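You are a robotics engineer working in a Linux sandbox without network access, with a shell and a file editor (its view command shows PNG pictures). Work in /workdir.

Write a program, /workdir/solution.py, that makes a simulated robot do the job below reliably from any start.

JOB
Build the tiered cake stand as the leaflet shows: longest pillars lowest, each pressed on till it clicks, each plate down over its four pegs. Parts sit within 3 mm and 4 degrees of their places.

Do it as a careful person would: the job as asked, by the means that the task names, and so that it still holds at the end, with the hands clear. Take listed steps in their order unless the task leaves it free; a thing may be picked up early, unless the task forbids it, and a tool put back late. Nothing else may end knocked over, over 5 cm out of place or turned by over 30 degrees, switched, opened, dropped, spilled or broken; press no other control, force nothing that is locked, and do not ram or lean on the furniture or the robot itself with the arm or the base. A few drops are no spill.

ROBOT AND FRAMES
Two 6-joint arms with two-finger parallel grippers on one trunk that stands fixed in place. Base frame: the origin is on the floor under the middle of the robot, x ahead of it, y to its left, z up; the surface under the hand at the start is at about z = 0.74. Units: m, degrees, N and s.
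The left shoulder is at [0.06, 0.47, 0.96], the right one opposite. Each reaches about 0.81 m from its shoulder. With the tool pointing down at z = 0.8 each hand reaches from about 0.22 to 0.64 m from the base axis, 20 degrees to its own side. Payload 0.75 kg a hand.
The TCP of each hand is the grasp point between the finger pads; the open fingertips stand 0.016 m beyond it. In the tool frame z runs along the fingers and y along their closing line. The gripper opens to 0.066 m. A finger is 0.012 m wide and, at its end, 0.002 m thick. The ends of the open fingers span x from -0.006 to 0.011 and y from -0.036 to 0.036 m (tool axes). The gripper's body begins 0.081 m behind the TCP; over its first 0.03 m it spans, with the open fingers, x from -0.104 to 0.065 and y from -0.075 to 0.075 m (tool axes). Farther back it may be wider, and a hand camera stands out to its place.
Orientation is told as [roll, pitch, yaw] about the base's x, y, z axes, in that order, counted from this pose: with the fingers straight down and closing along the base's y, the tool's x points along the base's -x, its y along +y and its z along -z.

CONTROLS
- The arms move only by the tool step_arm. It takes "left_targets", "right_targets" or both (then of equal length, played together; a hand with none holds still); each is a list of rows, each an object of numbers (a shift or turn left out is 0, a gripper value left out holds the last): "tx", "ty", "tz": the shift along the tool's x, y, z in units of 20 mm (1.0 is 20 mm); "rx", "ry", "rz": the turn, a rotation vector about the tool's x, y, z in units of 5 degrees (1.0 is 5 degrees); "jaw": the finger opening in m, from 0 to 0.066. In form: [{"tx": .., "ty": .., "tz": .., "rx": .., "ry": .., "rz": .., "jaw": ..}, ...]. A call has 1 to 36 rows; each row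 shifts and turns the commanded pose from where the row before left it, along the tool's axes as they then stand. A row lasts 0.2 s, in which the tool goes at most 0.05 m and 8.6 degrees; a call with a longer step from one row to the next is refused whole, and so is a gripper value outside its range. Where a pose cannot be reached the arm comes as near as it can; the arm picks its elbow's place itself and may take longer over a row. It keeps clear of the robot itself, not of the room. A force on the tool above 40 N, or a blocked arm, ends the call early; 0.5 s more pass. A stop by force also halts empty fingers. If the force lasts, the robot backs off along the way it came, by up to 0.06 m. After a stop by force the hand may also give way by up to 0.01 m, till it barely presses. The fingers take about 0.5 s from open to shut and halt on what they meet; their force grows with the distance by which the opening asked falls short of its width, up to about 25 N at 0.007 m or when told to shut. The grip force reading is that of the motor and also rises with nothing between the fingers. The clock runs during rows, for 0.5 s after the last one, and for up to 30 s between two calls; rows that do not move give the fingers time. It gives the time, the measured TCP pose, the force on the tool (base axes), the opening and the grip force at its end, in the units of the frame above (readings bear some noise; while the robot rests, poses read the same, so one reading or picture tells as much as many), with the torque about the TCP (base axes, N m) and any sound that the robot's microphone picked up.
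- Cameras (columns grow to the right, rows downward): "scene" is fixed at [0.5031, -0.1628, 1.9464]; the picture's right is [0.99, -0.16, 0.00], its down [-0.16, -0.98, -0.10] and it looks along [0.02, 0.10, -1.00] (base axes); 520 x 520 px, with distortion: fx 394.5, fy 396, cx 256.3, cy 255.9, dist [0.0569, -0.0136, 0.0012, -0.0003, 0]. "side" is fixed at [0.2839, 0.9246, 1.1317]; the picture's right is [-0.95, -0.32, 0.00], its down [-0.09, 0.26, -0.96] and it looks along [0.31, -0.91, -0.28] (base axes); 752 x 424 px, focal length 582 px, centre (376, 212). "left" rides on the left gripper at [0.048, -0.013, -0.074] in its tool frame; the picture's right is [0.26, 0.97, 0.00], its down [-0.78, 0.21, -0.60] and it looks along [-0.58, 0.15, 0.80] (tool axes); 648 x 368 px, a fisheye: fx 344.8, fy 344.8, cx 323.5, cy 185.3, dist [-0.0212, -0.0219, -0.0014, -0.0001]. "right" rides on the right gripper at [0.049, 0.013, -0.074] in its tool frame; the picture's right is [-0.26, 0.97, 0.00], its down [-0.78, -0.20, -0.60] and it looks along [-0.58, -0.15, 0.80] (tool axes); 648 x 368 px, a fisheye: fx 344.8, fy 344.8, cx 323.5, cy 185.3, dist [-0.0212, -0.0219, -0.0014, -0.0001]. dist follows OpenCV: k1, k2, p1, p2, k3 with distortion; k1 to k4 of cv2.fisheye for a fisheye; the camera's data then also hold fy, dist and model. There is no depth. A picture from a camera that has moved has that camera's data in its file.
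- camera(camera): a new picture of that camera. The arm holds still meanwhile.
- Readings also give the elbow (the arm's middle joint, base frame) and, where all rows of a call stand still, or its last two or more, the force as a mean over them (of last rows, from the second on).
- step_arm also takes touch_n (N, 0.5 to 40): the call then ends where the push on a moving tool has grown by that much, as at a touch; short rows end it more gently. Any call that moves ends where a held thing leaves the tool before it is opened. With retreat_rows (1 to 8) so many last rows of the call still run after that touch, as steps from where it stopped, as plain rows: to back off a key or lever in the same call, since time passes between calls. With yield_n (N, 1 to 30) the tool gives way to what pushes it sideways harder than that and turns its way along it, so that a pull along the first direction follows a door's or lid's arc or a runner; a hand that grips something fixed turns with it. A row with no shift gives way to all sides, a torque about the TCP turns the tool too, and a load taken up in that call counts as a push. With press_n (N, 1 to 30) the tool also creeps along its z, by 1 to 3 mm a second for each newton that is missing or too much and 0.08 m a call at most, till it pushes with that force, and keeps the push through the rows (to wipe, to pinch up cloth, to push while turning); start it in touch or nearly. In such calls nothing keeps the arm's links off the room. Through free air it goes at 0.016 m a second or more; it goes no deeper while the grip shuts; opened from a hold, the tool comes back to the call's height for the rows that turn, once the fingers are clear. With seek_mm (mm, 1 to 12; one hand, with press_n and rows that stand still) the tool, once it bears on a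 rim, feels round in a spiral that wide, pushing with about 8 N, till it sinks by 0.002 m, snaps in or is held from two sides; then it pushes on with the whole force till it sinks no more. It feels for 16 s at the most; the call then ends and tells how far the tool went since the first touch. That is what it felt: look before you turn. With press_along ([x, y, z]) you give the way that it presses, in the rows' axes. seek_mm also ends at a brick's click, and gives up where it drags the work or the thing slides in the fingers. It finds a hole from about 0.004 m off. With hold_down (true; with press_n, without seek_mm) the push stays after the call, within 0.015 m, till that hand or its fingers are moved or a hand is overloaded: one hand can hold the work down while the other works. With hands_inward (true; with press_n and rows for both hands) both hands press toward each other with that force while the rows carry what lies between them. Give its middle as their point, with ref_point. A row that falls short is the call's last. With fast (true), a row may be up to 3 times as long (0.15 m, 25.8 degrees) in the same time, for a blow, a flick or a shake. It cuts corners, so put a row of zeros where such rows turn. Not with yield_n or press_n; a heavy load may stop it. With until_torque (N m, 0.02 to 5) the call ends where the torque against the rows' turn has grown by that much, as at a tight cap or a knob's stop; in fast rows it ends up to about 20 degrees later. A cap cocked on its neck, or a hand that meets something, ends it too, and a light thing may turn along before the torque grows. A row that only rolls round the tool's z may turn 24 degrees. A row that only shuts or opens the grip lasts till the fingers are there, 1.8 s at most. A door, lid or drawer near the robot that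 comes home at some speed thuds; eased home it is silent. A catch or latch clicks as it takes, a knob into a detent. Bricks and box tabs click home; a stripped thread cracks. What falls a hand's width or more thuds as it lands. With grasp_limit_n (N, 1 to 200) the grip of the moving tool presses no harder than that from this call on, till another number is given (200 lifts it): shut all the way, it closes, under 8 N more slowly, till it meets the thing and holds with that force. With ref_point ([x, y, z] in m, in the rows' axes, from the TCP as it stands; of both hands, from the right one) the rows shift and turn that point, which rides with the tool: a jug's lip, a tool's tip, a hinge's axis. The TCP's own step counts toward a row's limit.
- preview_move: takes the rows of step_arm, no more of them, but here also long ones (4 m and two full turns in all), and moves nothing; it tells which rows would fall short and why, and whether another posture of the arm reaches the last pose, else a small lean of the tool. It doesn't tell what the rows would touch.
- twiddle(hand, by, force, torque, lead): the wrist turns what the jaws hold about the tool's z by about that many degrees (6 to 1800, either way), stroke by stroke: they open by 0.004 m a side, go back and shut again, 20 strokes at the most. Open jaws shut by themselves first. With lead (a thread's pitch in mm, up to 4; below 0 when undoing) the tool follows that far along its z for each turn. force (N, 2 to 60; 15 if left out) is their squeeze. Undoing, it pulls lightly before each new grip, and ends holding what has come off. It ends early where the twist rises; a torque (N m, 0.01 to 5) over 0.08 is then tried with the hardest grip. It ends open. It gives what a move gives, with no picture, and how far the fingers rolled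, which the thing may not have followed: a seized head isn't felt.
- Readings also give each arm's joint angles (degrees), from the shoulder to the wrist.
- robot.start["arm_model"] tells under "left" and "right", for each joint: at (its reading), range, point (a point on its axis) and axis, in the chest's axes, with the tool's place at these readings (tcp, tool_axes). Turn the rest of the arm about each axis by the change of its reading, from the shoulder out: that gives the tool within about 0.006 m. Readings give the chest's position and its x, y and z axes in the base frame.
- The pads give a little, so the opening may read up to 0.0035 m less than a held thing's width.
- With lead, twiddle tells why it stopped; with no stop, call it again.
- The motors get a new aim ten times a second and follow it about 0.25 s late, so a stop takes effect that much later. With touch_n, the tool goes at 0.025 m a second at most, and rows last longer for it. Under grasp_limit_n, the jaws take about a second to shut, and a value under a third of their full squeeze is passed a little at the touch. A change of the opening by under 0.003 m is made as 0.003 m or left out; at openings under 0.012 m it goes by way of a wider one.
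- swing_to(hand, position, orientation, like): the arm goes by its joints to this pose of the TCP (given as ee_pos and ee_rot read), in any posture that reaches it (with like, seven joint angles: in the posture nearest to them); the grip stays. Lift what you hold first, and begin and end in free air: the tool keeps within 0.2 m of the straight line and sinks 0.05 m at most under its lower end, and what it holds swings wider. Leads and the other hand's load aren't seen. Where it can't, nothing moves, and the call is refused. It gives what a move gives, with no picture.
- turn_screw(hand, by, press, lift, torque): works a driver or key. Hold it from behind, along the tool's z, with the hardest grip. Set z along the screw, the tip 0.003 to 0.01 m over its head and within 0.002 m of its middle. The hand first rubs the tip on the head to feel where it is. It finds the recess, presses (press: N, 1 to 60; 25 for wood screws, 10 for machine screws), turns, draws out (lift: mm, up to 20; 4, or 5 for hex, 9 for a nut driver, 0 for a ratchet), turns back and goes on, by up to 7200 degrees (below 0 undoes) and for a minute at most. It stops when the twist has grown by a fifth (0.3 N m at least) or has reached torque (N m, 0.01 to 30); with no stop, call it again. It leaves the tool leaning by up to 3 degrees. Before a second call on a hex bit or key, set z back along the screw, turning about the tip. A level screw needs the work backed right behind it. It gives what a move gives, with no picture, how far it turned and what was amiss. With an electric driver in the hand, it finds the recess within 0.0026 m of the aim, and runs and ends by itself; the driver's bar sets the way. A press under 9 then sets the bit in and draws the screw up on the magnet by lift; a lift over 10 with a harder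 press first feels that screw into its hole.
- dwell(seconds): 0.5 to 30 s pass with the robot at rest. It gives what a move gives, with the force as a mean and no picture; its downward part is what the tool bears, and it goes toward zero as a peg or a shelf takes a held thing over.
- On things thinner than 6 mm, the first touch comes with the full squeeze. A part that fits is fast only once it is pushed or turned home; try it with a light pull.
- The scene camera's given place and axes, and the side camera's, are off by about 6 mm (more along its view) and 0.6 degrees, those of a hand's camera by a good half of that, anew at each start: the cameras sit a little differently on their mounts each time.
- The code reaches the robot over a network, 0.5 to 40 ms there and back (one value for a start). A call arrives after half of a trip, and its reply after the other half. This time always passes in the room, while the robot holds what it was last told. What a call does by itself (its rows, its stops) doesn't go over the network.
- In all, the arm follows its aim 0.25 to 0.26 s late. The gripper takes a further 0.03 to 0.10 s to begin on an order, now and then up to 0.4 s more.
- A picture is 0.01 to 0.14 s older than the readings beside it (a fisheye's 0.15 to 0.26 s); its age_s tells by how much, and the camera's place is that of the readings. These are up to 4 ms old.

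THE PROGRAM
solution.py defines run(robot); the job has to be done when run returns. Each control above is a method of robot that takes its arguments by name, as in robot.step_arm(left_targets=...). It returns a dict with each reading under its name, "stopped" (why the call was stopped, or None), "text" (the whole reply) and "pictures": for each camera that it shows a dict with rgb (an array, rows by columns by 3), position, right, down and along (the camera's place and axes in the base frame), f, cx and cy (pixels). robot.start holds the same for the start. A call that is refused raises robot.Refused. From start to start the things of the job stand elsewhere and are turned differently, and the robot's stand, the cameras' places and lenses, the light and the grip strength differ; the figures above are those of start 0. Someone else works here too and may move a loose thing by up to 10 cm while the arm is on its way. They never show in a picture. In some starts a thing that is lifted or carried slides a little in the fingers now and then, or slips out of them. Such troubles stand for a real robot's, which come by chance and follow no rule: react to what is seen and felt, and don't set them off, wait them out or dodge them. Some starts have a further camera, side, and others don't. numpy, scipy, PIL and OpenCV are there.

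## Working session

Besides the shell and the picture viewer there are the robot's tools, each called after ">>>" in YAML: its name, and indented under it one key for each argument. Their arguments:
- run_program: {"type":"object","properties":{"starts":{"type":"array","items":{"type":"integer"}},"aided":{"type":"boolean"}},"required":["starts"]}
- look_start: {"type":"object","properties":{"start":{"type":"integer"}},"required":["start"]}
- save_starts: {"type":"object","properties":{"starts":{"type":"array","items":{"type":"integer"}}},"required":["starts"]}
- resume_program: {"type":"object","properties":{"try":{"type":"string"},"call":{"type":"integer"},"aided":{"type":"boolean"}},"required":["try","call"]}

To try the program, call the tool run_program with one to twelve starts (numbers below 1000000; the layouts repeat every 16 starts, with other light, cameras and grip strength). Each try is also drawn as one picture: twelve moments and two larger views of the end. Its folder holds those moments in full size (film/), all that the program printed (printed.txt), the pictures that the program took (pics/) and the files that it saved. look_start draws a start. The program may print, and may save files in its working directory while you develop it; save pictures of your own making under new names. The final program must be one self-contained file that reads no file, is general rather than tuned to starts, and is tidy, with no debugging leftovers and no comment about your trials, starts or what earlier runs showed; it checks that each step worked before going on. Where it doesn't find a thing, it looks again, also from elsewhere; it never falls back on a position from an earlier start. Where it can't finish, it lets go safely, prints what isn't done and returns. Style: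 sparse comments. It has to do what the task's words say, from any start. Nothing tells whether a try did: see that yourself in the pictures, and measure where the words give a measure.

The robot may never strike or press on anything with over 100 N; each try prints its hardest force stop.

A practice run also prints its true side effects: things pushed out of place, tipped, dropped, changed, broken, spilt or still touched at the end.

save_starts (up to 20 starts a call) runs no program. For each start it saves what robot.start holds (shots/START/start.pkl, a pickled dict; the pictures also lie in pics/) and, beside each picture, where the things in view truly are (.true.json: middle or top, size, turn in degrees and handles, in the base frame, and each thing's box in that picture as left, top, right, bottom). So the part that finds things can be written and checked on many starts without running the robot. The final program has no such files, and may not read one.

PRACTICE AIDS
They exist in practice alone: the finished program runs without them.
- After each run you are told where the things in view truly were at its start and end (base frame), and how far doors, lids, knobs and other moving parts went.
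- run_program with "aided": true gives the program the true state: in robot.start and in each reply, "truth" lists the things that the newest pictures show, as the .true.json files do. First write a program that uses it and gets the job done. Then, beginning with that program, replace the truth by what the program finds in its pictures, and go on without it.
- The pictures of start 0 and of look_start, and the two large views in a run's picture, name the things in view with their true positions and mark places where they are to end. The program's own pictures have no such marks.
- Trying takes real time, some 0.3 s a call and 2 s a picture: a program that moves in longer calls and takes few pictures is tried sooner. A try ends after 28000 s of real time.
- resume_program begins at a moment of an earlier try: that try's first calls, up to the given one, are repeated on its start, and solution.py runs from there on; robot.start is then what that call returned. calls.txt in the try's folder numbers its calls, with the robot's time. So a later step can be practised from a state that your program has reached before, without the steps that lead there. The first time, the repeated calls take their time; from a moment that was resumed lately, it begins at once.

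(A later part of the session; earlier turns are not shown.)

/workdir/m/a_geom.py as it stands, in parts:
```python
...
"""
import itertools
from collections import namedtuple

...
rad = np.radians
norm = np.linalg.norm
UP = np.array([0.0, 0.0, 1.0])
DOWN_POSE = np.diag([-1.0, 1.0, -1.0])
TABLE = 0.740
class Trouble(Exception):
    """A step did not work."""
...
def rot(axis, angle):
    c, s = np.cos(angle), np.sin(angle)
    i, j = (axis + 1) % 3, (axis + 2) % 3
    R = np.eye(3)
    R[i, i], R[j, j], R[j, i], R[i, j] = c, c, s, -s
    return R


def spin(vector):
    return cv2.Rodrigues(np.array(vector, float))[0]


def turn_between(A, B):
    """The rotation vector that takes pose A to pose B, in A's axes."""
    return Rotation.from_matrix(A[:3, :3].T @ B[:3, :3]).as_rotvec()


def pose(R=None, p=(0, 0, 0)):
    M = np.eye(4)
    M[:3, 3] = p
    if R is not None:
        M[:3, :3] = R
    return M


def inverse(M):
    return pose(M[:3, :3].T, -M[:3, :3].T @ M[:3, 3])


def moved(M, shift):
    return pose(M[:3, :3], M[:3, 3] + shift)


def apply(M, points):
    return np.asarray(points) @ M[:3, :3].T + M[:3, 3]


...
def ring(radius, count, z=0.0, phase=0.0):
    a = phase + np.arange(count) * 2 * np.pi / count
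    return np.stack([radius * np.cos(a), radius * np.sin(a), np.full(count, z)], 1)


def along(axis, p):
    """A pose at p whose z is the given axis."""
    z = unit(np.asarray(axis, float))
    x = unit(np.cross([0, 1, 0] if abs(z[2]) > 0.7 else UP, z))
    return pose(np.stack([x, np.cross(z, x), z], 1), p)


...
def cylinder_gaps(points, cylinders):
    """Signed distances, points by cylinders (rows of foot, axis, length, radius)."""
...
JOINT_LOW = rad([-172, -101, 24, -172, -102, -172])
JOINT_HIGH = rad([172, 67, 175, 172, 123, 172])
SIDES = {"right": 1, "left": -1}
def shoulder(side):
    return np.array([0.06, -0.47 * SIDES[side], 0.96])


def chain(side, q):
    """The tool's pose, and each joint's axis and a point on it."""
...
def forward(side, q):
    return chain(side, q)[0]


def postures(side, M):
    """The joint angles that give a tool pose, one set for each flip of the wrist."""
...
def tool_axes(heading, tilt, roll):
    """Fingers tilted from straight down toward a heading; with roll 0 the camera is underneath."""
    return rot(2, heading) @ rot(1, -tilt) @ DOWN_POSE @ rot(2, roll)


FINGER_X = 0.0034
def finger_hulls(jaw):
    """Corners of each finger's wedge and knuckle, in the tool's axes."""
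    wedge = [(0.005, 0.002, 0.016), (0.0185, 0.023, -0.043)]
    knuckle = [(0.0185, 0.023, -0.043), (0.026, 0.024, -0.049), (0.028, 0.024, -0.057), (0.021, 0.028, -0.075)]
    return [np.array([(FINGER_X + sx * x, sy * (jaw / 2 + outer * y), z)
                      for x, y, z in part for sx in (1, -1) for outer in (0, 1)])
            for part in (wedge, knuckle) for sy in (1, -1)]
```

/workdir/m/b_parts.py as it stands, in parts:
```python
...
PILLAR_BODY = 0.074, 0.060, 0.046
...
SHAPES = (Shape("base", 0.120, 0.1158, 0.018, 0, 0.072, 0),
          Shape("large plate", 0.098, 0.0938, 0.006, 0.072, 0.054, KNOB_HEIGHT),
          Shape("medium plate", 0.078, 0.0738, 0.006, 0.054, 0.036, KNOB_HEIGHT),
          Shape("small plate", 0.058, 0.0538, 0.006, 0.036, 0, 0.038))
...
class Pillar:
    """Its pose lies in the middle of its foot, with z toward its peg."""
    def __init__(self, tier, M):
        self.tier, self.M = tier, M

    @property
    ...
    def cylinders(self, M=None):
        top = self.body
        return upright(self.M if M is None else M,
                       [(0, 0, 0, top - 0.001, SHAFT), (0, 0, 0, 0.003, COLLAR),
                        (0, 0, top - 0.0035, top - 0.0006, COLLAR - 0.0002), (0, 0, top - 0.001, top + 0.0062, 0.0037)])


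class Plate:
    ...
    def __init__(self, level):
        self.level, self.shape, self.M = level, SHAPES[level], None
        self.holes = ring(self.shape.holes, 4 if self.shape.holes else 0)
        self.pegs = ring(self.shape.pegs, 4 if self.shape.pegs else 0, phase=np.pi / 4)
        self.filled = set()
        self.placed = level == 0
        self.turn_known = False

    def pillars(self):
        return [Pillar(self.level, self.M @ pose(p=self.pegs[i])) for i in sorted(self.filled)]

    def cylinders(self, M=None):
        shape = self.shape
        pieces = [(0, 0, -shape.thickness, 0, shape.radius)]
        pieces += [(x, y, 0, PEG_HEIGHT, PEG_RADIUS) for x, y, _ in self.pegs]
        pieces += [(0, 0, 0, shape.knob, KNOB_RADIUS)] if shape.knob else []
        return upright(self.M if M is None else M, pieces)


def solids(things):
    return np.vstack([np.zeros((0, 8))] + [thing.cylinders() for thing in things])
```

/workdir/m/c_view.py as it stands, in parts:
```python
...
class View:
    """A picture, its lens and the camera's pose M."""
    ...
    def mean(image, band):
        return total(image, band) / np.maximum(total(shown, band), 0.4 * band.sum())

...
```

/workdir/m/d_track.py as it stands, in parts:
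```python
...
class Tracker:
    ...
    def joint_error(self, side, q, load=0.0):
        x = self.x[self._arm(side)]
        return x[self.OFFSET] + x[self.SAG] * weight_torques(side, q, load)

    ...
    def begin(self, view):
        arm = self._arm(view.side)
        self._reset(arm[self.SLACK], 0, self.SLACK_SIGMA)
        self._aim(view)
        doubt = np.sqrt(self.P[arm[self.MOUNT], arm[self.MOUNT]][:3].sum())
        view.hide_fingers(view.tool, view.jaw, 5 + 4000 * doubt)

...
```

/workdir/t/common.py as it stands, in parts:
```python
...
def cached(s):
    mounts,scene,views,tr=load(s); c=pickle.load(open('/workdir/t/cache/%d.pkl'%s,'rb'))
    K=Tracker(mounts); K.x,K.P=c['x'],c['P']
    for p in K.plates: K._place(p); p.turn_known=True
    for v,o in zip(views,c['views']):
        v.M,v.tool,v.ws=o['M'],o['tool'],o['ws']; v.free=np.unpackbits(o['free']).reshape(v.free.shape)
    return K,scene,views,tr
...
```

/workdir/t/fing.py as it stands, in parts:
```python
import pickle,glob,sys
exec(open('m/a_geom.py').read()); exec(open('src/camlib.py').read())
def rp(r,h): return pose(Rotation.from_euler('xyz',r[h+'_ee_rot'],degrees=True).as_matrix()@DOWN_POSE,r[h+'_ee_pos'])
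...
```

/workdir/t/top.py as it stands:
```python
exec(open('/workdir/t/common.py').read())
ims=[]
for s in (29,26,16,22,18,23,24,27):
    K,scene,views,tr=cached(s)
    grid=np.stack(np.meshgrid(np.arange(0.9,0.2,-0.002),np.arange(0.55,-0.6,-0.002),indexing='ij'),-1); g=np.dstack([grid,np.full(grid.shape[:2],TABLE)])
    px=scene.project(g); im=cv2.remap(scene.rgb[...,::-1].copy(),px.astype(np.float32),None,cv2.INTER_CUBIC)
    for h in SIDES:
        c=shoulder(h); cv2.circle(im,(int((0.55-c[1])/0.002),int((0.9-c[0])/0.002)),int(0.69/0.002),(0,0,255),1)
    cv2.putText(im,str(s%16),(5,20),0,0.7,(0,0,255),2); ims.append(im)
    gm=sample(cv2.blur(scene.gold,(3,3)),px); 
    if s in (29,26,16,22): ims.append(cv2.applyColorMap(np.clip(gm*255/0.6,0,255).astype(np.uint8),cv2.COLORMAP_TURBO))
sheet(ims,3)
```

View /workdir/v/a.png

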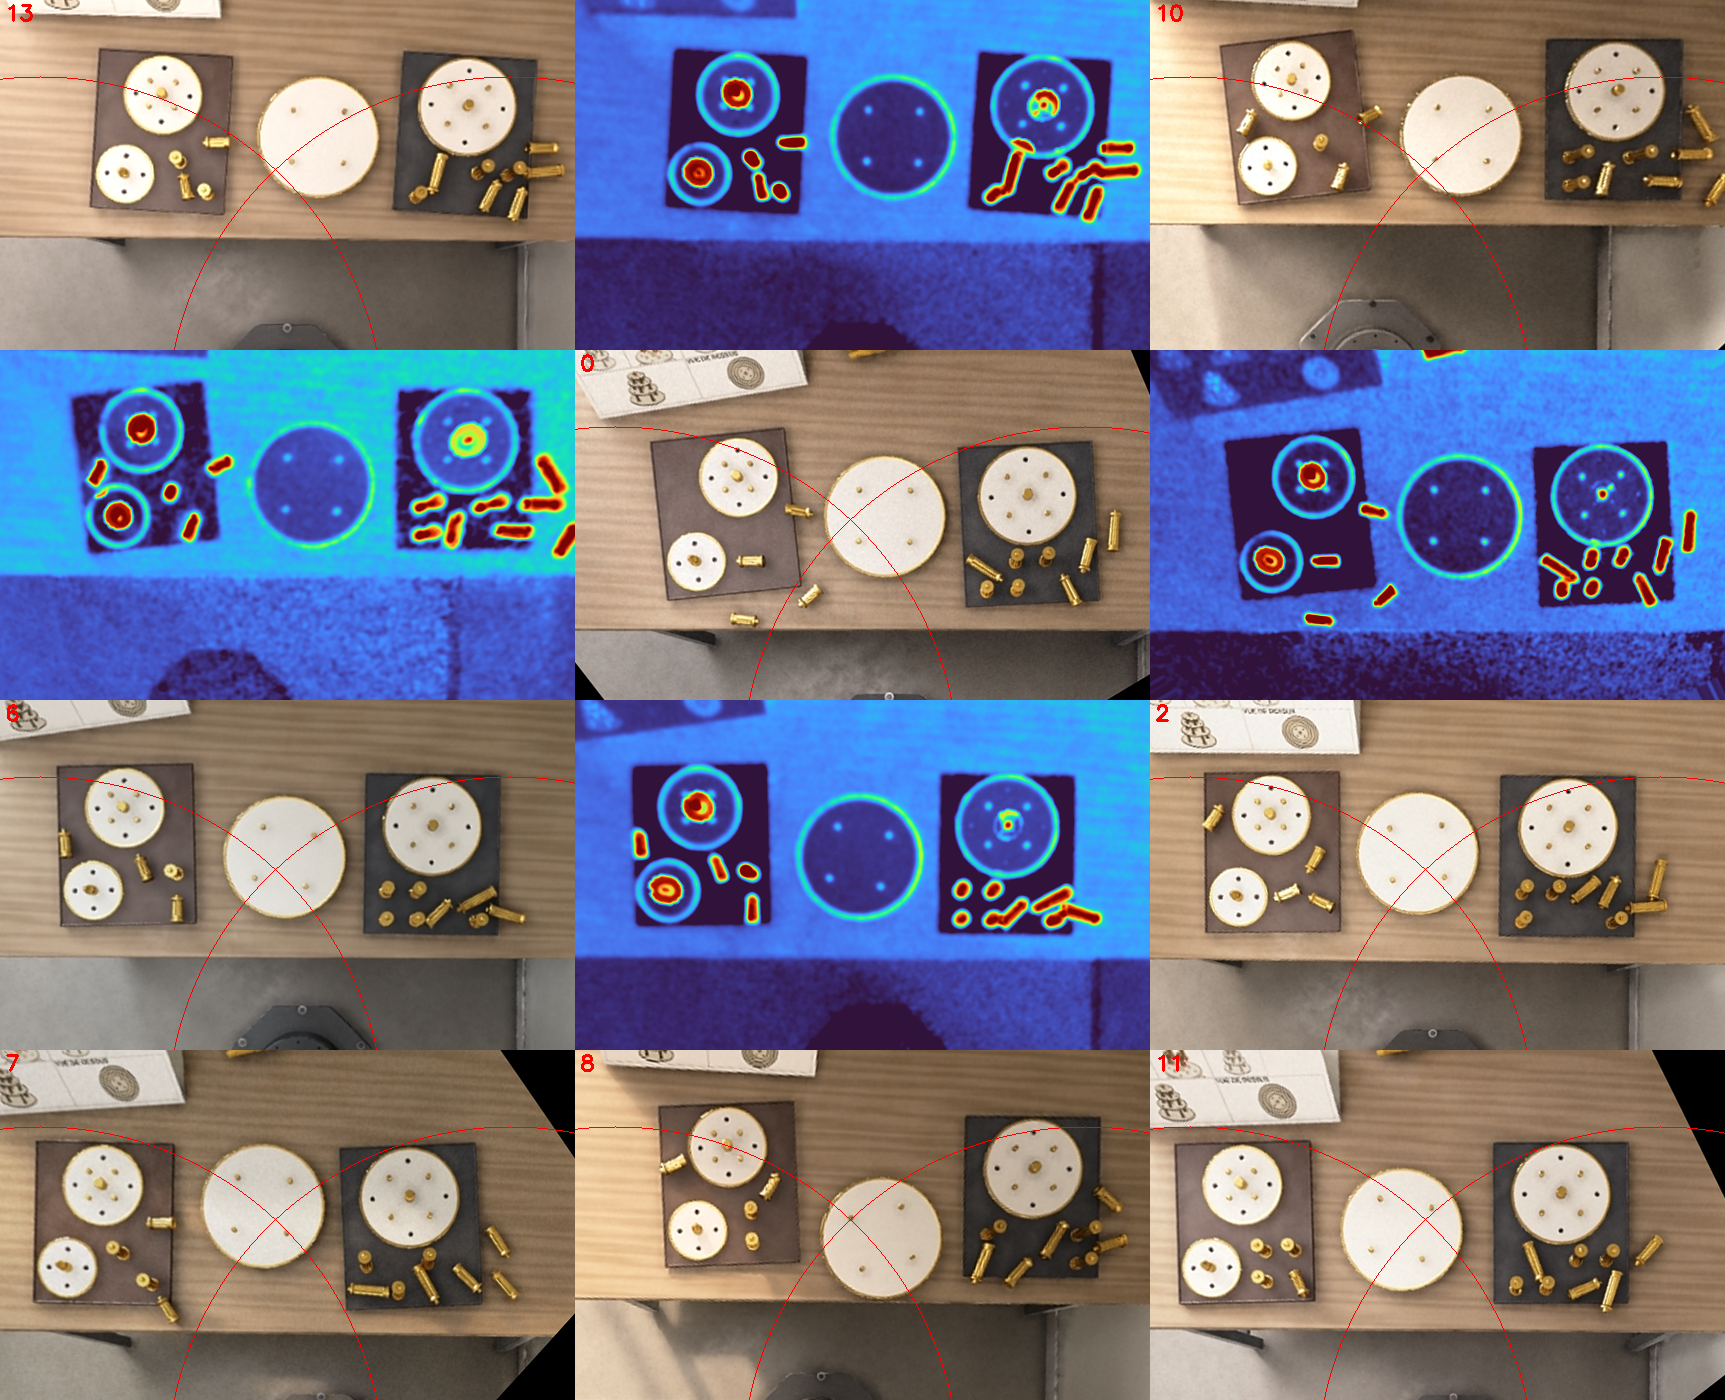

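```bash
cd /workdir; cat > m/f_arm.py <<'E'


# ---------------------------------------------------------------- moving the arms

STIFFNESS = np.array([43, 265, 227, 10, 37, 10.0])
SAFE_LOW, SAFE_HIGH = rad([-100, -70, 29, -150, 14, -169]), rad([100, 62, 150, 150, 119, 169])
PARKED = rad([-20, 0, 70, 0, 100, 0])
WIDE = 0.066


class Link:
    """The robot, its latest readings and the sounds heard."""

    def __init__(self, robot):
        self.robot, self.readings, self.heard = robot, robot.start, ""

    def call(self, control, **arguments):
        self.readings = getattr(self.robot, control)(**arguments)
        self.heard += str(self.readings.get("heard") or "")
        LOG.call(control, arguments, self.readings)  # DEV
        return self.readings["stopped"]

    def picture(self, camera):
        reply = self.robot.camera(camera=camera)
        LOG.call("camera", dict(camera=camera), reply)  # DEV
        return View(reply["pictures"][camera])

    def tool(self, side):
        turn = Rotation.from_euler("xyz", self.readings[side + "_ee_rot"], degrees=True)
        return pose(turn.as_matrix() @ DOWN_POSE, self.readings[side + "_ee_pos"])


def row_between(A, B):
    step = np.r_[(inverse(A) @ B)[:3, 3] / 0.02, np.degrees(turn_between(A, B)) / 5]
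    return dict(zip(("tx", "ty", "tz", "rx", "ry", "rz"), map(float, step)))


class Arm:
    """Steers by joint angles, allowing for the joints' errors, friction and give."""

    def __init__(self, link, tracker, side):
        self.link, self.tracker, self.side = link, tracker, side
        self.command = self.q
        self.lags = rad([[-0.2, -0.25, -0.4, -0.1, -0.05, -0.1], [0.05, 1.25, 0.25, 0.3, 0.3, 0.1]])
        self.pushing = np.zeros(6)
        self.jaw = WIDE
        self.part, self.hold = None, None

    def posture(self, M):
        """The joint readings that go with a pose read from the motors."""
        rough = rad(self.link.readings[self.side + "_joint angles"])[[0, 1, 3, 4, 5, 6]]
        return min(postures(self.side, M), key=lambda q: np.abs(q - rough).sum(), default=rough)

    @property
    def q(self):
        return self.posture(self.link.tool(self.side))

    @property
    def opening(self):
        return self.link.readings[self.side + "_opening"]

    @property
    def load(self):
        return self.part.mass if self.part else 0.0

    def tool_at(self, q):
        return forward(self.side, q + self.tracker.joint_error(self.side, q, self.load))

    @property
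    def tool(self):
        return self.tool_at(self.q)

    def solve(self, M, leeway=0.0):
        """The joint readings at which the tool truly has this pose, or None."""
        for q in postures(self.side, M)[:1]:
            q = q - self.tracker.joint_error(self.side, q, self.load)
            if np.all(q > SAFE_LOW - leeway) and np.all(q < SAFE_HIGH + leeway):
                return q
        return None

    def give(self, q, force):
        """How far beyond q the joints must be sent for the tool to push with this force."""
        M, axes, points = chain(self.side, q)
        return np.cross(axes, M[:3, 3] - points) @ (force + 9.81 * self.load * UP) / STIFFNESS

    def send(self, aims, speed=0.04, **options):
        rows = []
        for aim in aims:
            aim = np.clip(aim, JOINT_LOW + rad(0.5), JOINT_HIGH - rad(0.5))
            for count in itertools.count(1):
                poses = [forward(self.side, q) for q in np.linspace(self.command, aim, count + 1)]
                steps = [row_between(A, B) for A, B in zip(poses, poses[1:])]
                sizes = np.array([list(step.values()) for step in steps])
                if norm(sizes[:, :3], axis=1).max() * 0.02 < speed and norm(sizes[:, 3:], axis=1).max() < 1.65:
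                    break
            rows += [dict(step, jaw=float(self.jaw)) for step in steps]
            self.command = aim
        for first in range(0, len(rows), 36):
            stopped = self.link.call("step_arm", **{self.side + "_targets": rows[first:first + 36]}, **options)
            if stopped:
                self.command, self.pushing = self.q - self.lags.mean(0), np.zeros(6)
                raise Trouble("the %s arm was stopped: %s" % (self.side, stopped))

    def follow(self, path, force=np.zeros(3), rest=1, speed=0.04, learn=True):
        """Takes the joints along a path. A joint trails its aim by a lag that depends on the way it goes."""
        at = self.q
        lag, way, aims = at - self.command + self.pushing, np.zeros(6), []
        for goal in path:
            turning = np.abs(goal - at) > rad([0.02, 0.02, 0.03, 0.08, 0.06, 0.15])
            way = np.where(turning, np.sign(goal - at), way)
            lag = np.where(turning, np.where(way > 0, *self.lags), lag)
            at = np.where(turning, goal, at)
            self.pushing = self.give(at, force)
            aims.append(at - lag + self.pushing)
        self.send(aims + aims[-1:] * rest, speed)
        if learn:
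            miss = np.clip(self.q - at, -rad(0.8), rad(0.8)) * np.abs(way)
            self.lags += miss * np.where([way > 0, way < 0], 0.9, 0.45)

    def line_to(self, M, step=0.008):
        start = self.tool
        shift, turn = M[:3, 3] - start[:3, 3], turn_between(start, M)
        count = int(np.ceil(max(norm(shift) / step, norm(turn) / rad(4), 1)))
        path = [self.solve(pose(start[:3, :3] @ spin(turn * t), start[:3, 3] + shift * t), rad(4))
                for t in np.arange(1, count + 1) / count]
        if any(q is None for q in path) or np.abs(np.diff([self.q] + path, axis=0)).max() > rad(25):
            raise Trouble("the %s arm cannot go there" % self.side)
        return path

    def glide(self, M, step=0.008, **options):
        self.follow(self.line_to(M, step), **options)

    def trim(self, M, tolerance=0.0007, point=np.zeros(3)):
        """Closes in on a pose until a point of the tool is where it should be."""
        for _ in range(5):
            if norm((apply(self.tool, point) - apply(M, point)) * [1, 1, 0.5]) < tolerance:
                break
            self.glide(M, rest=0)

    def relax(self):
        """Lets go of all push without moving."""
        self.pushing = np.zeros(6)
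        self.send([self.q - self.lags.mean(0)] * 2, speed=0.015)

    def set_jaw(self, jaw):
        self.jaw = jaw
        self.send([self.command])

    def picture(self):
        view = self.link.picture(self.side)
        view.side, view.jaw, view.load = self.side, self.opening, self.load
        view.q = self.posture(view.M @ inverse(self.tracker.mounts[self.side]))
        self.tracker.begin(view)
        return view
E
cat > m/g_plan.py <<'E'


# ---------------------------------------------------------------- planning

TRAY_RIM = TABLE + 0.011
GRIP_HEIGHT = 0.042, 0.032, 0.022
Choice = namedtuple("Choice", "cost M jaw")
NO_CHOICE = Choice(np.inf, None, None)


def cheapest(choices):
    return min(choices, key=lambda choice: choice.cost, default=NO_CHOICE)


@functools.lru_cache(None)
def hand_points(side, jaw):
    """Points all over the hand, in the tool's axes."""
    def prism(outline, half, y=0.0):
        return [(x, y + sign * half, z) for x, z in outline for sign in (1, -1)]

    hulls = finger_hulls(jaw) + [
        prism([(-0.017, -0.075), (0.020, -0.075), (0.020, -0.105), (-0.017, -0.105)], 0.077),
        prism([(-0.104, -0.104), (-0.116, -0.125), (-0.038, -0.150), (-0.038, -0.092)], 0.030),
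        prism([(0.057, -0.075), (0.066, -0.088), (0.020, -0.110), (0.040, -0.070)], 0.019, 0.013 * SIDES[side]),
        prism([(-0.040, -0.140), (0.040, -0.140), (0.040, -0.240), (-0.040, -0.240)], 0.040)]
    points = np.vstack([np.linspace(a, b, int(norm(np.subtract(a, b)) / (0.006 if i < 2 else 0.014)) + 2)
                        for i, hull in enumerate(hulls) for a, b in itertools.combinations(hull, 2)])
    return points[np.unique((points / 0.003).round(), axis=0, return_index=True)[1]]


def part_points(part, hold):
    """Points all over a part, in the axes of the tool that holds it."""
    rows = part.cylinders(inverse(hold))
    return np.vstack([apply(along(row[3:6], row[:3]), ring(r, int(400 * r) + 5, z))
                      for row in rows for z in (0, row[6]) for r in np.arange(row[7], 0, -0.015)])


def hold_at(height, depth, heading, tilt, roll=np.pi):
    """The tool's pose in a part's axes, with the part's axis this deep between the pads."""
    R = tool_axes(heading, tilt, roll)
    return pose(R, UP * height - R @ [FINGER_X, 0, depth])


def strain(q):
    """Grows toward the ends of the joints' ranges and the straight wrist."""
    free = np.degrees(np.minimum(q - SAFE_LOW, SAFE_HIGH - q))
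    return np.exp(-free / [10, 10, 6, 15, 6, 4]).sum()


class World:
    """What stands where, and how much room it leaves the hands."""

    def __init__(self, plates):
        self.plates, self.loose = plates, []
        self.back = np.inf

    @property
    def top(self):
        return [plate for plate in self.plates if plate.placed][-1]

    def obstacles(self, *left_out):
        things = self.plates + self.loose + [pillar for plate in self.plates for pillar in plate.pillars()]
        return solids(thing for thing in things if thing not in left_out)

    def room(self, M, points, cylinders, floor=TRAY_RIM):
        """The least gap around a tool's points, less an allowance that grows away from the fingertips."""
        reach, points = norm(points, axis=1), apply(M, points)
        gaps = np.minimum(points[:, 2] - np.where(reach < 0.05, floor, TRAY_RIM), points[:, 0] - 0.17)
        behind = (points[:, 1] > self.plates[0].M[1, 3] + 0.1) & (points[:, 2] < 1.05)
        gaps[behind] = np.minimum(gaps[behind], self.back - points[behind, 0])
        tops = np.maximum(cylinders[:, 2], cylinders[:, 2] + cylinders[:, 5] * cylinders[:, 6])
        near = norm(cylinders[:, :2] - M[:2, 3], axis=1) < cylinders[:, 6] + cylinders[:, 7] + 0.25
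        low = points[:, 2] < tops[near].max(initial=0) + 0.06
        if low.any():
            gaps[low] = np.minimum(gaps[low], cylinder_gaps(points[low], cylinders[near]).min(1))
        return min((gaps - 0.0015 - 0.035 * reach).min(), 0.04)

    def choose(self, arm, poses, jaws, cylinders, floor=TRAY_RIM, rise=0.05):
        """The best of these poses for the hand to come straight down to, and to open or shut in."""
        best = NO_CHOICE
        for M in poses:
            qs = arm.solve(M), arm.solve(moved(M, UP * rise))
            if qs[0] is None or qs[1] is None or np.abs(qs[0] - qs[1]).max() > rad(45):
                continue
            for jaw in jaws:
                cost = max(map(strain, qs)) + 40 * (jaws[0] - jaw)
                if cost < best.cost:
                    points = hand_points(arm.side, jaw)
                    room = self.room(M, points, cylinders, floor - 0.006)
                    room = room if room < 0 else min(room, self.room(moved(M, UP * 0.015), points, cylinders, 0))
                    cost += 3 * np.exp(-room / 0.003) if room > 0 else np.inf
                    best = cheapest([best, Choice(cost, M, jaw)])
        return best

    def pick(self, arm, pillar, tilt, roll=np.pi):
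        """The best way to take a pillar with the fingers at this angle to its axis."""
        others, height = self.obstacles(pillar), GRIP_HEIGHT[pillar.tier]
        if pillar.standing:
            poses = [pillar.M @ hold_at(height, 0.005, heading, tilt, roll) for heading in rad(np.arange(0, 360, 10))]
            return self.choose(arm, poses, (0.044, 0.038), others)
        M = along(pillar.M[:3, 2], pillar.M[:3, 3]) @ hold_at(height, 0.008, -np.pi / 2, tilt, roll)
        return self.choose(arm, [M], (0.044, 0.038, 0.032), others, floor=M[2, 3] - 0.022)

    def seat(self, arm, plate, peg, hold):
        """The best way to set a pillar that is held so on a peg."""
        poses = [plate.M @ pose(rot(2, turn), plate.pegs[peg]) @ hold for turn in rad(np.arange(0, 360, 6))]
        return self.choose(arm, poses, (0.044, 0.038, 0.034), self.obstacles(), rise=0.025)

    def next_peg(self, arm):
        """The empty peg farthest from this arm, so that no pillar stands in the way of a later one."""
        plate = self.top
        return max(set(range(4)) - plate.filled, key=lambda i: norm(apply(plate.M, plate.pegs[i]) - shoulder(arm.side)))

    def pillar_plan(self, arm, pillars):
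        """The cheapest pick of one of these pillars that also lets the arm set it on the next peg."""
        best, plate = (NO_CHOICE, None), self.top
        for degrees in (45, 50, 40, 55, 60, 65, 70):
            hold = hold_at(GRIP_HEIGHT[plate.level], 0.007, 0, rad(degrees))
            cost = self.seat(arm, plate, self.next_peg(arm), hold).cost + abs(degrees - 47) / 25
            for pillar in pillars:
                if cost < best[0].cost:
                    pick = self.pick(arm, pillar, rad(degrees))
                    if cost + pick.cost < best[0].cost:
                        best = pick._replace(cost=cost + pick.cost), pillar
        return best

    def homes(self, plate):
        """The four poses in which a plate lies over the pillars of the one below."""
        below = self.plates[plate.level - 1]
        height = PILLAR_BODY[below.level] + plate.shape.thickness
        return [below.M @ pose(rot(2, turn), UP * height) for turn in rad([45, 135, 225, 315])]

    def plate_plan(self, arm, plate):
        """The cheapest pick of a plate by its knob that also lets the arm carry it home level."""
        best, others = NO_CHOICE, np.vstack([self.obstacles(plate), plate.cylinders()[:-1]])
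        for degrees, roll in itertools.product(range(0, 51, 5), (np.pi, 0)):
            lowest = 0.011 * np.cos(rad(degrees)) + 0.005 * np.sin(rad(degrees))
            for heading in rad(np.arange(0, 360, 10)) if roll or degrees <= 20 else ():
                hold = hold_at(lowest + 0.003, 0.005, heading, rad(degrees), roll)
                q = arm.solve(plate.M @ hold)
                for M in [home @ hold for home in self.homes(plate)] if q is not None else ():
                    ends = arm.solve(M), arm.solve(moved(M, UP * 0.025))
                    if ends[0] is None or ends[1] is None or abs(ends[0][5] - q[5]) > rad(130):
                        continue
                    cost = max(map(strain, ends)) + abs(degrees - 15) / 30
                    if cost + strain(q) < best.cost:
                        pick = self.choose(arm, [plate.M @ hold], (0.044,), others)
                        best = cheapest([best, pick._replace(cost=cost + pick.cost)])
        return best
E
python - <<'E'
p='m/a_geom.py'; s=open(p).read()
s=s.replace("import itertools\n","import functools\nimport itertools\n")
open(p,'w').write(s)
p='m/b_parts.py'; s=open(p).read()
s=s.replace('''        self.tier, self.M = tier, M
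''','''        self.tier, self.M, self.mass = tier, M, 0.02
''').replace('''        self.level, self.shape, self.M = level, SHAPES[level], None
''','''        self.level, self.shape, self.M = level, SHAPES[level], None
        self.mass = 15 * self.shape.radius ** 2
''')
open(p,'w').write(s)
E
cat > t/plan.py <<'E'
exec(open('/workdir/t/common.py').read())
class FakeArm(Arm):
    def __init__(s,K,side): s.tracker=K; s.side=side; s.part=None
def desc(arm,c):
    M=c.M; return 'cost %.1f tilt %.0f jaw %.0f q %s'%(c.cost,np.degrees(np.arccos(-M[2,2])),c.jaw*1e3,np.degrees(arm.solve(M)).round().astype(int)[2:])
SH={0:(-.03,.03),2:(-.05,-.005),6:(-.04,.015),7:(-.04,-.015),8:(0,.025),10:(-.055,.06),11:(-.02,0),13:(-.075,.045)}
for s in map(int,sys.argv[1:]):
    K,scene,views,tr=cached(s); P=pickle.load(open('t/cache/p%d.pkl'%s,'rb')); W=World(K.plates)
    W.loose=[Pillar(*a) for h in P for a in P[h]]; W.back=K.plates[2].M[0,3]+0.11
    K.plates[0].M[:2,3]+=SH.get(s%16,(0,0))
    arms=[FakeArm(K,h) for h in SIDES]; t0=time.time(); out=[]
    for lv in range(3):
        pl=K.plates[lv]
        for i in range(4):
            ps=[p for p in W.loose if p.tier==lv]
            if not ps: pl.filled=set(range(4)); out.append('none'); break
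            (c,p),a=min(((W.pillar_plan(a,ps),a) for a in arms),key=lambda r:r[0][0].cost)
            if p is None:
                p=ps[0]; a=arms[lv//2]
                st=min(W.seat(a,pl,W.next_peg(a),hold_at(GRIP_HEIGHT[lv],0.007,0,rad(d))).cost for d in (40,45,50,55,60,65,70))
                anyp=min(W.pick(a,p,rad(d),r).cost for d in range(40,141,10) for r in (0,np.pi))
                out.append('[X%s seat %.1f any %.1f]'%('S' if p.standing else 'L',st,anyp))
            else:
                th=np.degrees(np.arccos(-c.M[:3,2]@p.M[:3,2])); out.append('%s%.0f/%.1f'%('S' if p.standing else 'L',th,c.cost))
            W.loose.remove(p); pl.filled.add(W.next_peg(a))
        nx=K.plates[lv+1]; c,a=min(((W.plate_plan(a,nx),a) for a in arms),key=lambda r:r[0].cost)
        out.append('P%.0f/%.1f |'%(np.degrees(np.arccos(-c.M[2,2])),c.cost) if c.M is not None else '[XP] |')
        nx.M=W.homes(nx)[0]; nx.placed=True
    print(s%16,'%.0fs'%(time.time()-t0),' '.join(out),flush=True)
E
export OMP_NUM_THREADS=1 OPENBLAS_NUM_THREADS=1; (python t/plan.py 16 17 18 19 20 21 22 23 > /tmp/a.txt 2>&1 &  python t/plan.py 24 25 26 27 28 29 30 31 > /tmp/b.txt 2>&1; wait); cat /tmp/a.txt /tmp/b.txt; python -c "
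exec(open('/workdir/t/common.py').read()); print(len(hand_points('right',0.04)))"
```

```text
0 12s S45/0.9 S45/0.6 [XL seat 0.3 any 0.3] [XL seat 0.1 any 0.8] P20/3.2 | S45/0.4 S45/0.4 L50/1.7 L50/1.4 P40/4.2 | L50/1.3 L60/2.0 L70/2.5 [XL seat 0.2 any inf] P45/4.0 |
1 13s S45/0.7 L45/0.7 L50/0.9 [XL seat 0.1 any 0.2] P15/2.8 | S45/0.3 S45/0.3 [XL seat 0.1 any 0.2] [XL seat 0.1 any 0.1] P35/3.6 | L45/0.8 S45/1.3 L70/2.2 L70/2.4 P40/3.6 |
2 8s [XL seat inf any 2.5] S45/1.0 [XL seat 0.6 any 0.3] none P35/4.1 | S50/0.9 S45/0.9 L45/0.9 L60/1.6 P35/4.0 | L45/0.8 L50/1.6 L65/1.9 L50/1.7 P35/3.7 |
3 13s S45/1.3 S45/0.7 S45/0.5 L45/0.9 P25/3.5 | S45/0.5 L60/1.7 [XL seat 0.1 any 0.1] [XL seat 0.1 any 0.2] P15/3.0 | S45/0.4 L50/1.4 L65/1.6 [XL seat 0.1 any 0.2] P20/3.0 |
4 11s L55/2.9 S45/0.6 L55/1.9 [XL seat 0.2 any 0.2] P30/3.6 | S45/0.6 L55/1.2 L50/1.6 [XL seat 0.1 any 0.2] P20/3.2 | L45/0.7 S45/0.8 L50/0.9 [XL seat 0.2 any 0.2] P25/3.1 |
5 12s S45/0.9 S45/0.5 L45/0.7 L50/0.6 P20/3.1 | S45/0.4 L45/0.8 L50/0.8 L50/1.0 P25/3.2 | S45/0.6 L55/2.3 L60/1.9 [XL seat 0.2 any inf] P30/3.3 |
6 10s [XL seat inf any inf] S45/0.9 L50/0.8 S45/0.6 P30/3.8 | S45/0.6 S45/0.5 S45/0.3 L50/0.8 P40/4.2 | S45/1.1 L70/3.1 [XL seat 0.6 any 0.2] [XL seat 0.2 any 0.3] P45/3.8 |
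7 10s [XL seat inf any 1.1] S45/0.7 S45/0.7 L50/1.3 P30/3.8 | S45/0.6 L45/1.0 L50/0.8 L50/0.8 P35/3.7 | S45/0.6 S45/1.3 L50/1.4 L60/1.1 P40/3.7 |
8 11s S45/0.8 L45/0.7 S45/0.6 L55/1.3 P20/3.2 | S45/0.4 L45/0.7 L50/0.7 L50/1.0 [XP] | S45/1.1 S45/1.6 L50/1.3 [XL seat 0.2 any 0.7] P45/4.0 |
9 12s S45/1.0 S45/0.5 S45/0.5 none P20/3.2 | S45/0.4 S45/0.4 S45/0.3 L45/0.5 P35/3.8 | L50/1.0 L50/1.8 [XL seat 0.7 any 0.2] [XL seat 0.2 any 0.6] P40/3.8 |
10 10s [XS seat inf any 0.1] S45/1.1 L55/2.6 [XL seat 0.2 any 0.3] P35/4.1 | S45/0.7 L50/1.1 L50/1.2 L65/1.8 P40/4.9 | S45/1.3 [XL seat 1.0 any 0.4] [XL seat 0.9 any inf] [XL seat 0.2 any 0.4] P45/3.9 |
11 13s [XS seat inf any 0.1] S45/1.0 L55/3.2 [XL seat 0.3 any 0.4] P30/4.0 | S45/0.9 S45/0.7 L45/0.6 L45/0.6 P20/3.2 | S45/0.4 S45/1.1 S45/0.5 L45/0.5 P25/3.2 |
12 9s [XS seat inf any 0.2] S45/0.7 L45/1.1 L50/0.9 P30/3.7 | S45/0.6 L45/0.9 L50/1.0 [XL seat 0.2 any 0.2] P35/3.8 | L55/2.2 L65/2.3 L50/1.5 L65/1.8 P40/3.7 |
13 9s [XL seat inf any 0.4] S45/0.7 S45/0.7 L50/1.3 P35/4.1 | S45/0.6 L60/1.9 L60/2.3 [XL seat 0.1 any 0.6] [XP] | [XS seat 0.9 any 0.7] S45/2.1 [XL seat 1.2 any inf] [XL seat 0.3 any 0.3] P45/5.0 |
14 11s [XL seat inf any 0.3] S45/0.8 S45/0.7 L45/0.7 P30/3.7 | S45/0.7 S45/0.6 S45/0.3 [XL seat 0.1 any 0.2] P15/2.9 | L45/0.6 L45/0.7 L45/0.7 L70/1.5 P20/2.9 |
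15 13s S45/1.0 S45/0.5 L50/0.9 L60/3.5 P15/3.0 | S45/0.3 S45/0.5 L45/0.5 [XL seat 0.1 any 0.2] P40/4.0 | L45/1.1 L45/2.0 [XS seat inf any 0.1] S45/1.7 P45/3.9 |
1399
```

```bash
cd /workdir; cat > t/plan2.py <<'E'
exec(open('/workdir/t/plan.py').read().split('for s in map')[0])
def setup(s):
    K,scene,views,tr=cached(s); P=pickle.load(open('t/cache/p%d.pkl'%s,'rb')); W=World(K.plates)
    W.loose=[Pillar(*a) for h in P for a in P[h]]; W.back=K.plates[2].M[0,3]+0.11
    return K,W,[FakeArm(K,h) for h in SIDES]
K,W,arms=setup(30); a=arms[0]; pl=K.plates[0]; i=W.next_peg(a); print(norm((apply(pl.M,pl.pegs[i])-shoulder('right'))[:2]))
for d in (45,50,55,60):
    hold=hold_at(0.042,0.007,0,rad(d))
    for turn in rad(np.arange(0,360,6)):
        M=pl.M@pose(rot(2,turn),pl.pegs[i])@hold; q=postures('right',M)
        if q: print(d,np.degrees(q[0]).round(),a.solve(M) is not None,round(W.room(M,hand_points('right',0.044),W.obstacles()),4))
for s in (16,21,26,29):
    K,W,arms=setup(s); a=arms[1]
    for p in W.loose:
        if p.tier==2 and not p.standing and min(W.pick(a,p,rad(d),r).cost for d in range(40,141,10) for r in (0,np.pi))==np.inf:
            print(s,p.middle,p.M[:3,2])
            for d in (70,90,110):
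              for r in (0,np.pi):
                M=along(p.M[:3,2],p.M[:3,3])@hold_at(0.022,0.008,-np.pi/2,rad(d),r); q=postures('left',M)
                print('   ',d,r>0,np.degrees(q[0]).round() if q else None,round(W.room(M,hand_points('left',0.032),W.obstacles(p),M[2,3]-0.028),4))
E
python t/plan2.py
```

```text
0.7414015203068927
45 [  55.   75.   22.  -24.   43. -144.] False 0.0258
45 [  54.   71.   30.  -19.   37. -152.] False 0.0258
45 [  52.   69.   34.  -12.   33. -164.] False 0.0258
45 [  51.   69.   35.   -2.   32. -177.] False 0.0258
45 [ 49.  69.  34.   8.  32. 169.] False 0.0258
45 [ 48.  70.  32.  17.  35. 157.] False 0.0258
45 [ 47.  73.  26.  23.  40. 147.] False 0.0258
50 [  57.   74.   26.  -38.   41. -128.] False 0.0243
50 [  56.   70.   35.  -35.   33. -133.] False 0.0176
50 [  54.   67.   40.  -29.   27. -142.] False 0.0159
50 [  53.   66.   43.  -18.   23. -157.] False 0.0152
50 [  51.   66.   44.   -3.   21. -176.] False 0.0152
50 [ 49.  66.  43.  13.  22. 164.] False 0.0159
50 [ 48.  67.  41.  26.  25. 148.] False 0.0176
50 [ 46.  69.  37.  34.  30. 136.] False 0.0243
50 [ 45.  72.  31.  38.  37. 129.] False 0.0243
55 [  59.   77.   22.  -49.   44. -115.] False 0.0109
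55 [  58.   71.   35.  -51.   34. -114.] False 0.0109
55 [  56.   68.   42.  -50.   26. -118.] False 0.0065
55 [  55.   66.   46.  -45.   20. -126.] False 0.0035
55 [  53.   65.   49.  -33.   14. -142.] False 0.0022
55 [  51.   64.   50.   -6.   11. -173.] False 0.0022
55 [ 49.  64.  49.  25.  13. 153.] False 0.0035
55 [ 47.  65.  48.  42.  17. 131.] False 0.0065
55 [ 46.  67.  44.  49.  24. 121.] False 0.0109
55 [ 44.  70.  38.  51.  31. 115.] False 0.0109
55 [ 43.  74.  29.  50.  40. 114.] False 0.0109
60 [  60.   75.   31.  -61.   40. -102.] False -0.003
60 [  58.   70.   41.  -66.   31. -100.] False -0.003
60 [ 57.  67.  47. -69.  23. -99.] False -0.003
60 [  55.   65.   51.  -71.   16. -100.] False -0.0046
60 [  53.   64.   53.  -69.    9. -106.] False -0.0049
60 [  51.   64.   54.  -31.    3. -148.] False -0.0049
60 [ 49.  64.  54.  65.   6. 112.] False -0.0046
60 [ 47.  65.  52.  72.  13. 102.] False -0.003
60 [45. 66. 49. 71. 20. 99.] False -0.003
60 [44. 69. 44. 68. 28. 99.] False -0.003
60 [ 42.  73.  35.  64.  36. 101.] False -0.003
60 [ 41.  81.  18.  57.  47. 107.] False -0.003
16 [0.563 0.097 0.758] [-0.156 -0.966 -0.208]
    70 False None 0.0112
    70 True None 0.0076
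    90 False None 0.0097
    90 True None 0.0082
    110 False None 0.0086
    110 True None 0.0096
21 [0.477 0.127 0.756] [-0.994 -0.038  0.1  ]
    70 False [  44.   45.   80.  -14.   46. -125.] -0.0088
    70 True [ 43.  46.  78. -14.  47.  54.] -0.0089
    90 False [  38.   55.   59.    4.   71. -141.] -0.0081
    90 True [38. 56. 57.  4. 72. 39.] -0.0081
    110 False None -0.0088
    110 True None -0.031
26 [0.641 0.114 0.759] [ 0.466 -0.85  -0.244]
    70 False None 0.0115
    70 True None 0.0076
    90 False None 0.0097
    90 True None 0.008
    110 False None 0.0088
    110 True None 0.0096
29 [0.621 0.115 0.761] [-0.032  0.999 -0.033]
    70 False None 0.0102
    70 True None 0.0076
    90 False None 0.0096
    90 True None 0.0093
    110 False None 0.0078
    110 True None 0.0099
29 [0.531 0.179 0.761] [ 0.975  0.22  -0.028]
    70 False None 0.0031
    70 True None 0.0032
    90 False [31. 56. 56.  1. 69. 43.] -0.0038
    90 True [  32.   54.   59.    1.   68. -136.] -0.0037
    110 False [ 37.  47.  76. -19.  46.  62.] -0.0053
    110 True [  37.   46.   78.  -20.   46. -117.] -0.0053
```

```bash
cd /workdir; sed -i 's/for s in (29,26,16,22,18,23,24,27)/for s in (21,17,19,20,25,28,30,31)/; /if s in (29/d' t/top.py; sed -i 's/np.arange(0.9,0.2,-0.002),np.arange(0.55,-0.6,-0.002)/np.arange(0.9,0.2,-0.002),np.arange(0.55,-0.7,-0.002)/' t/top.py; python t/top.py
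```

```text
(no output)
```

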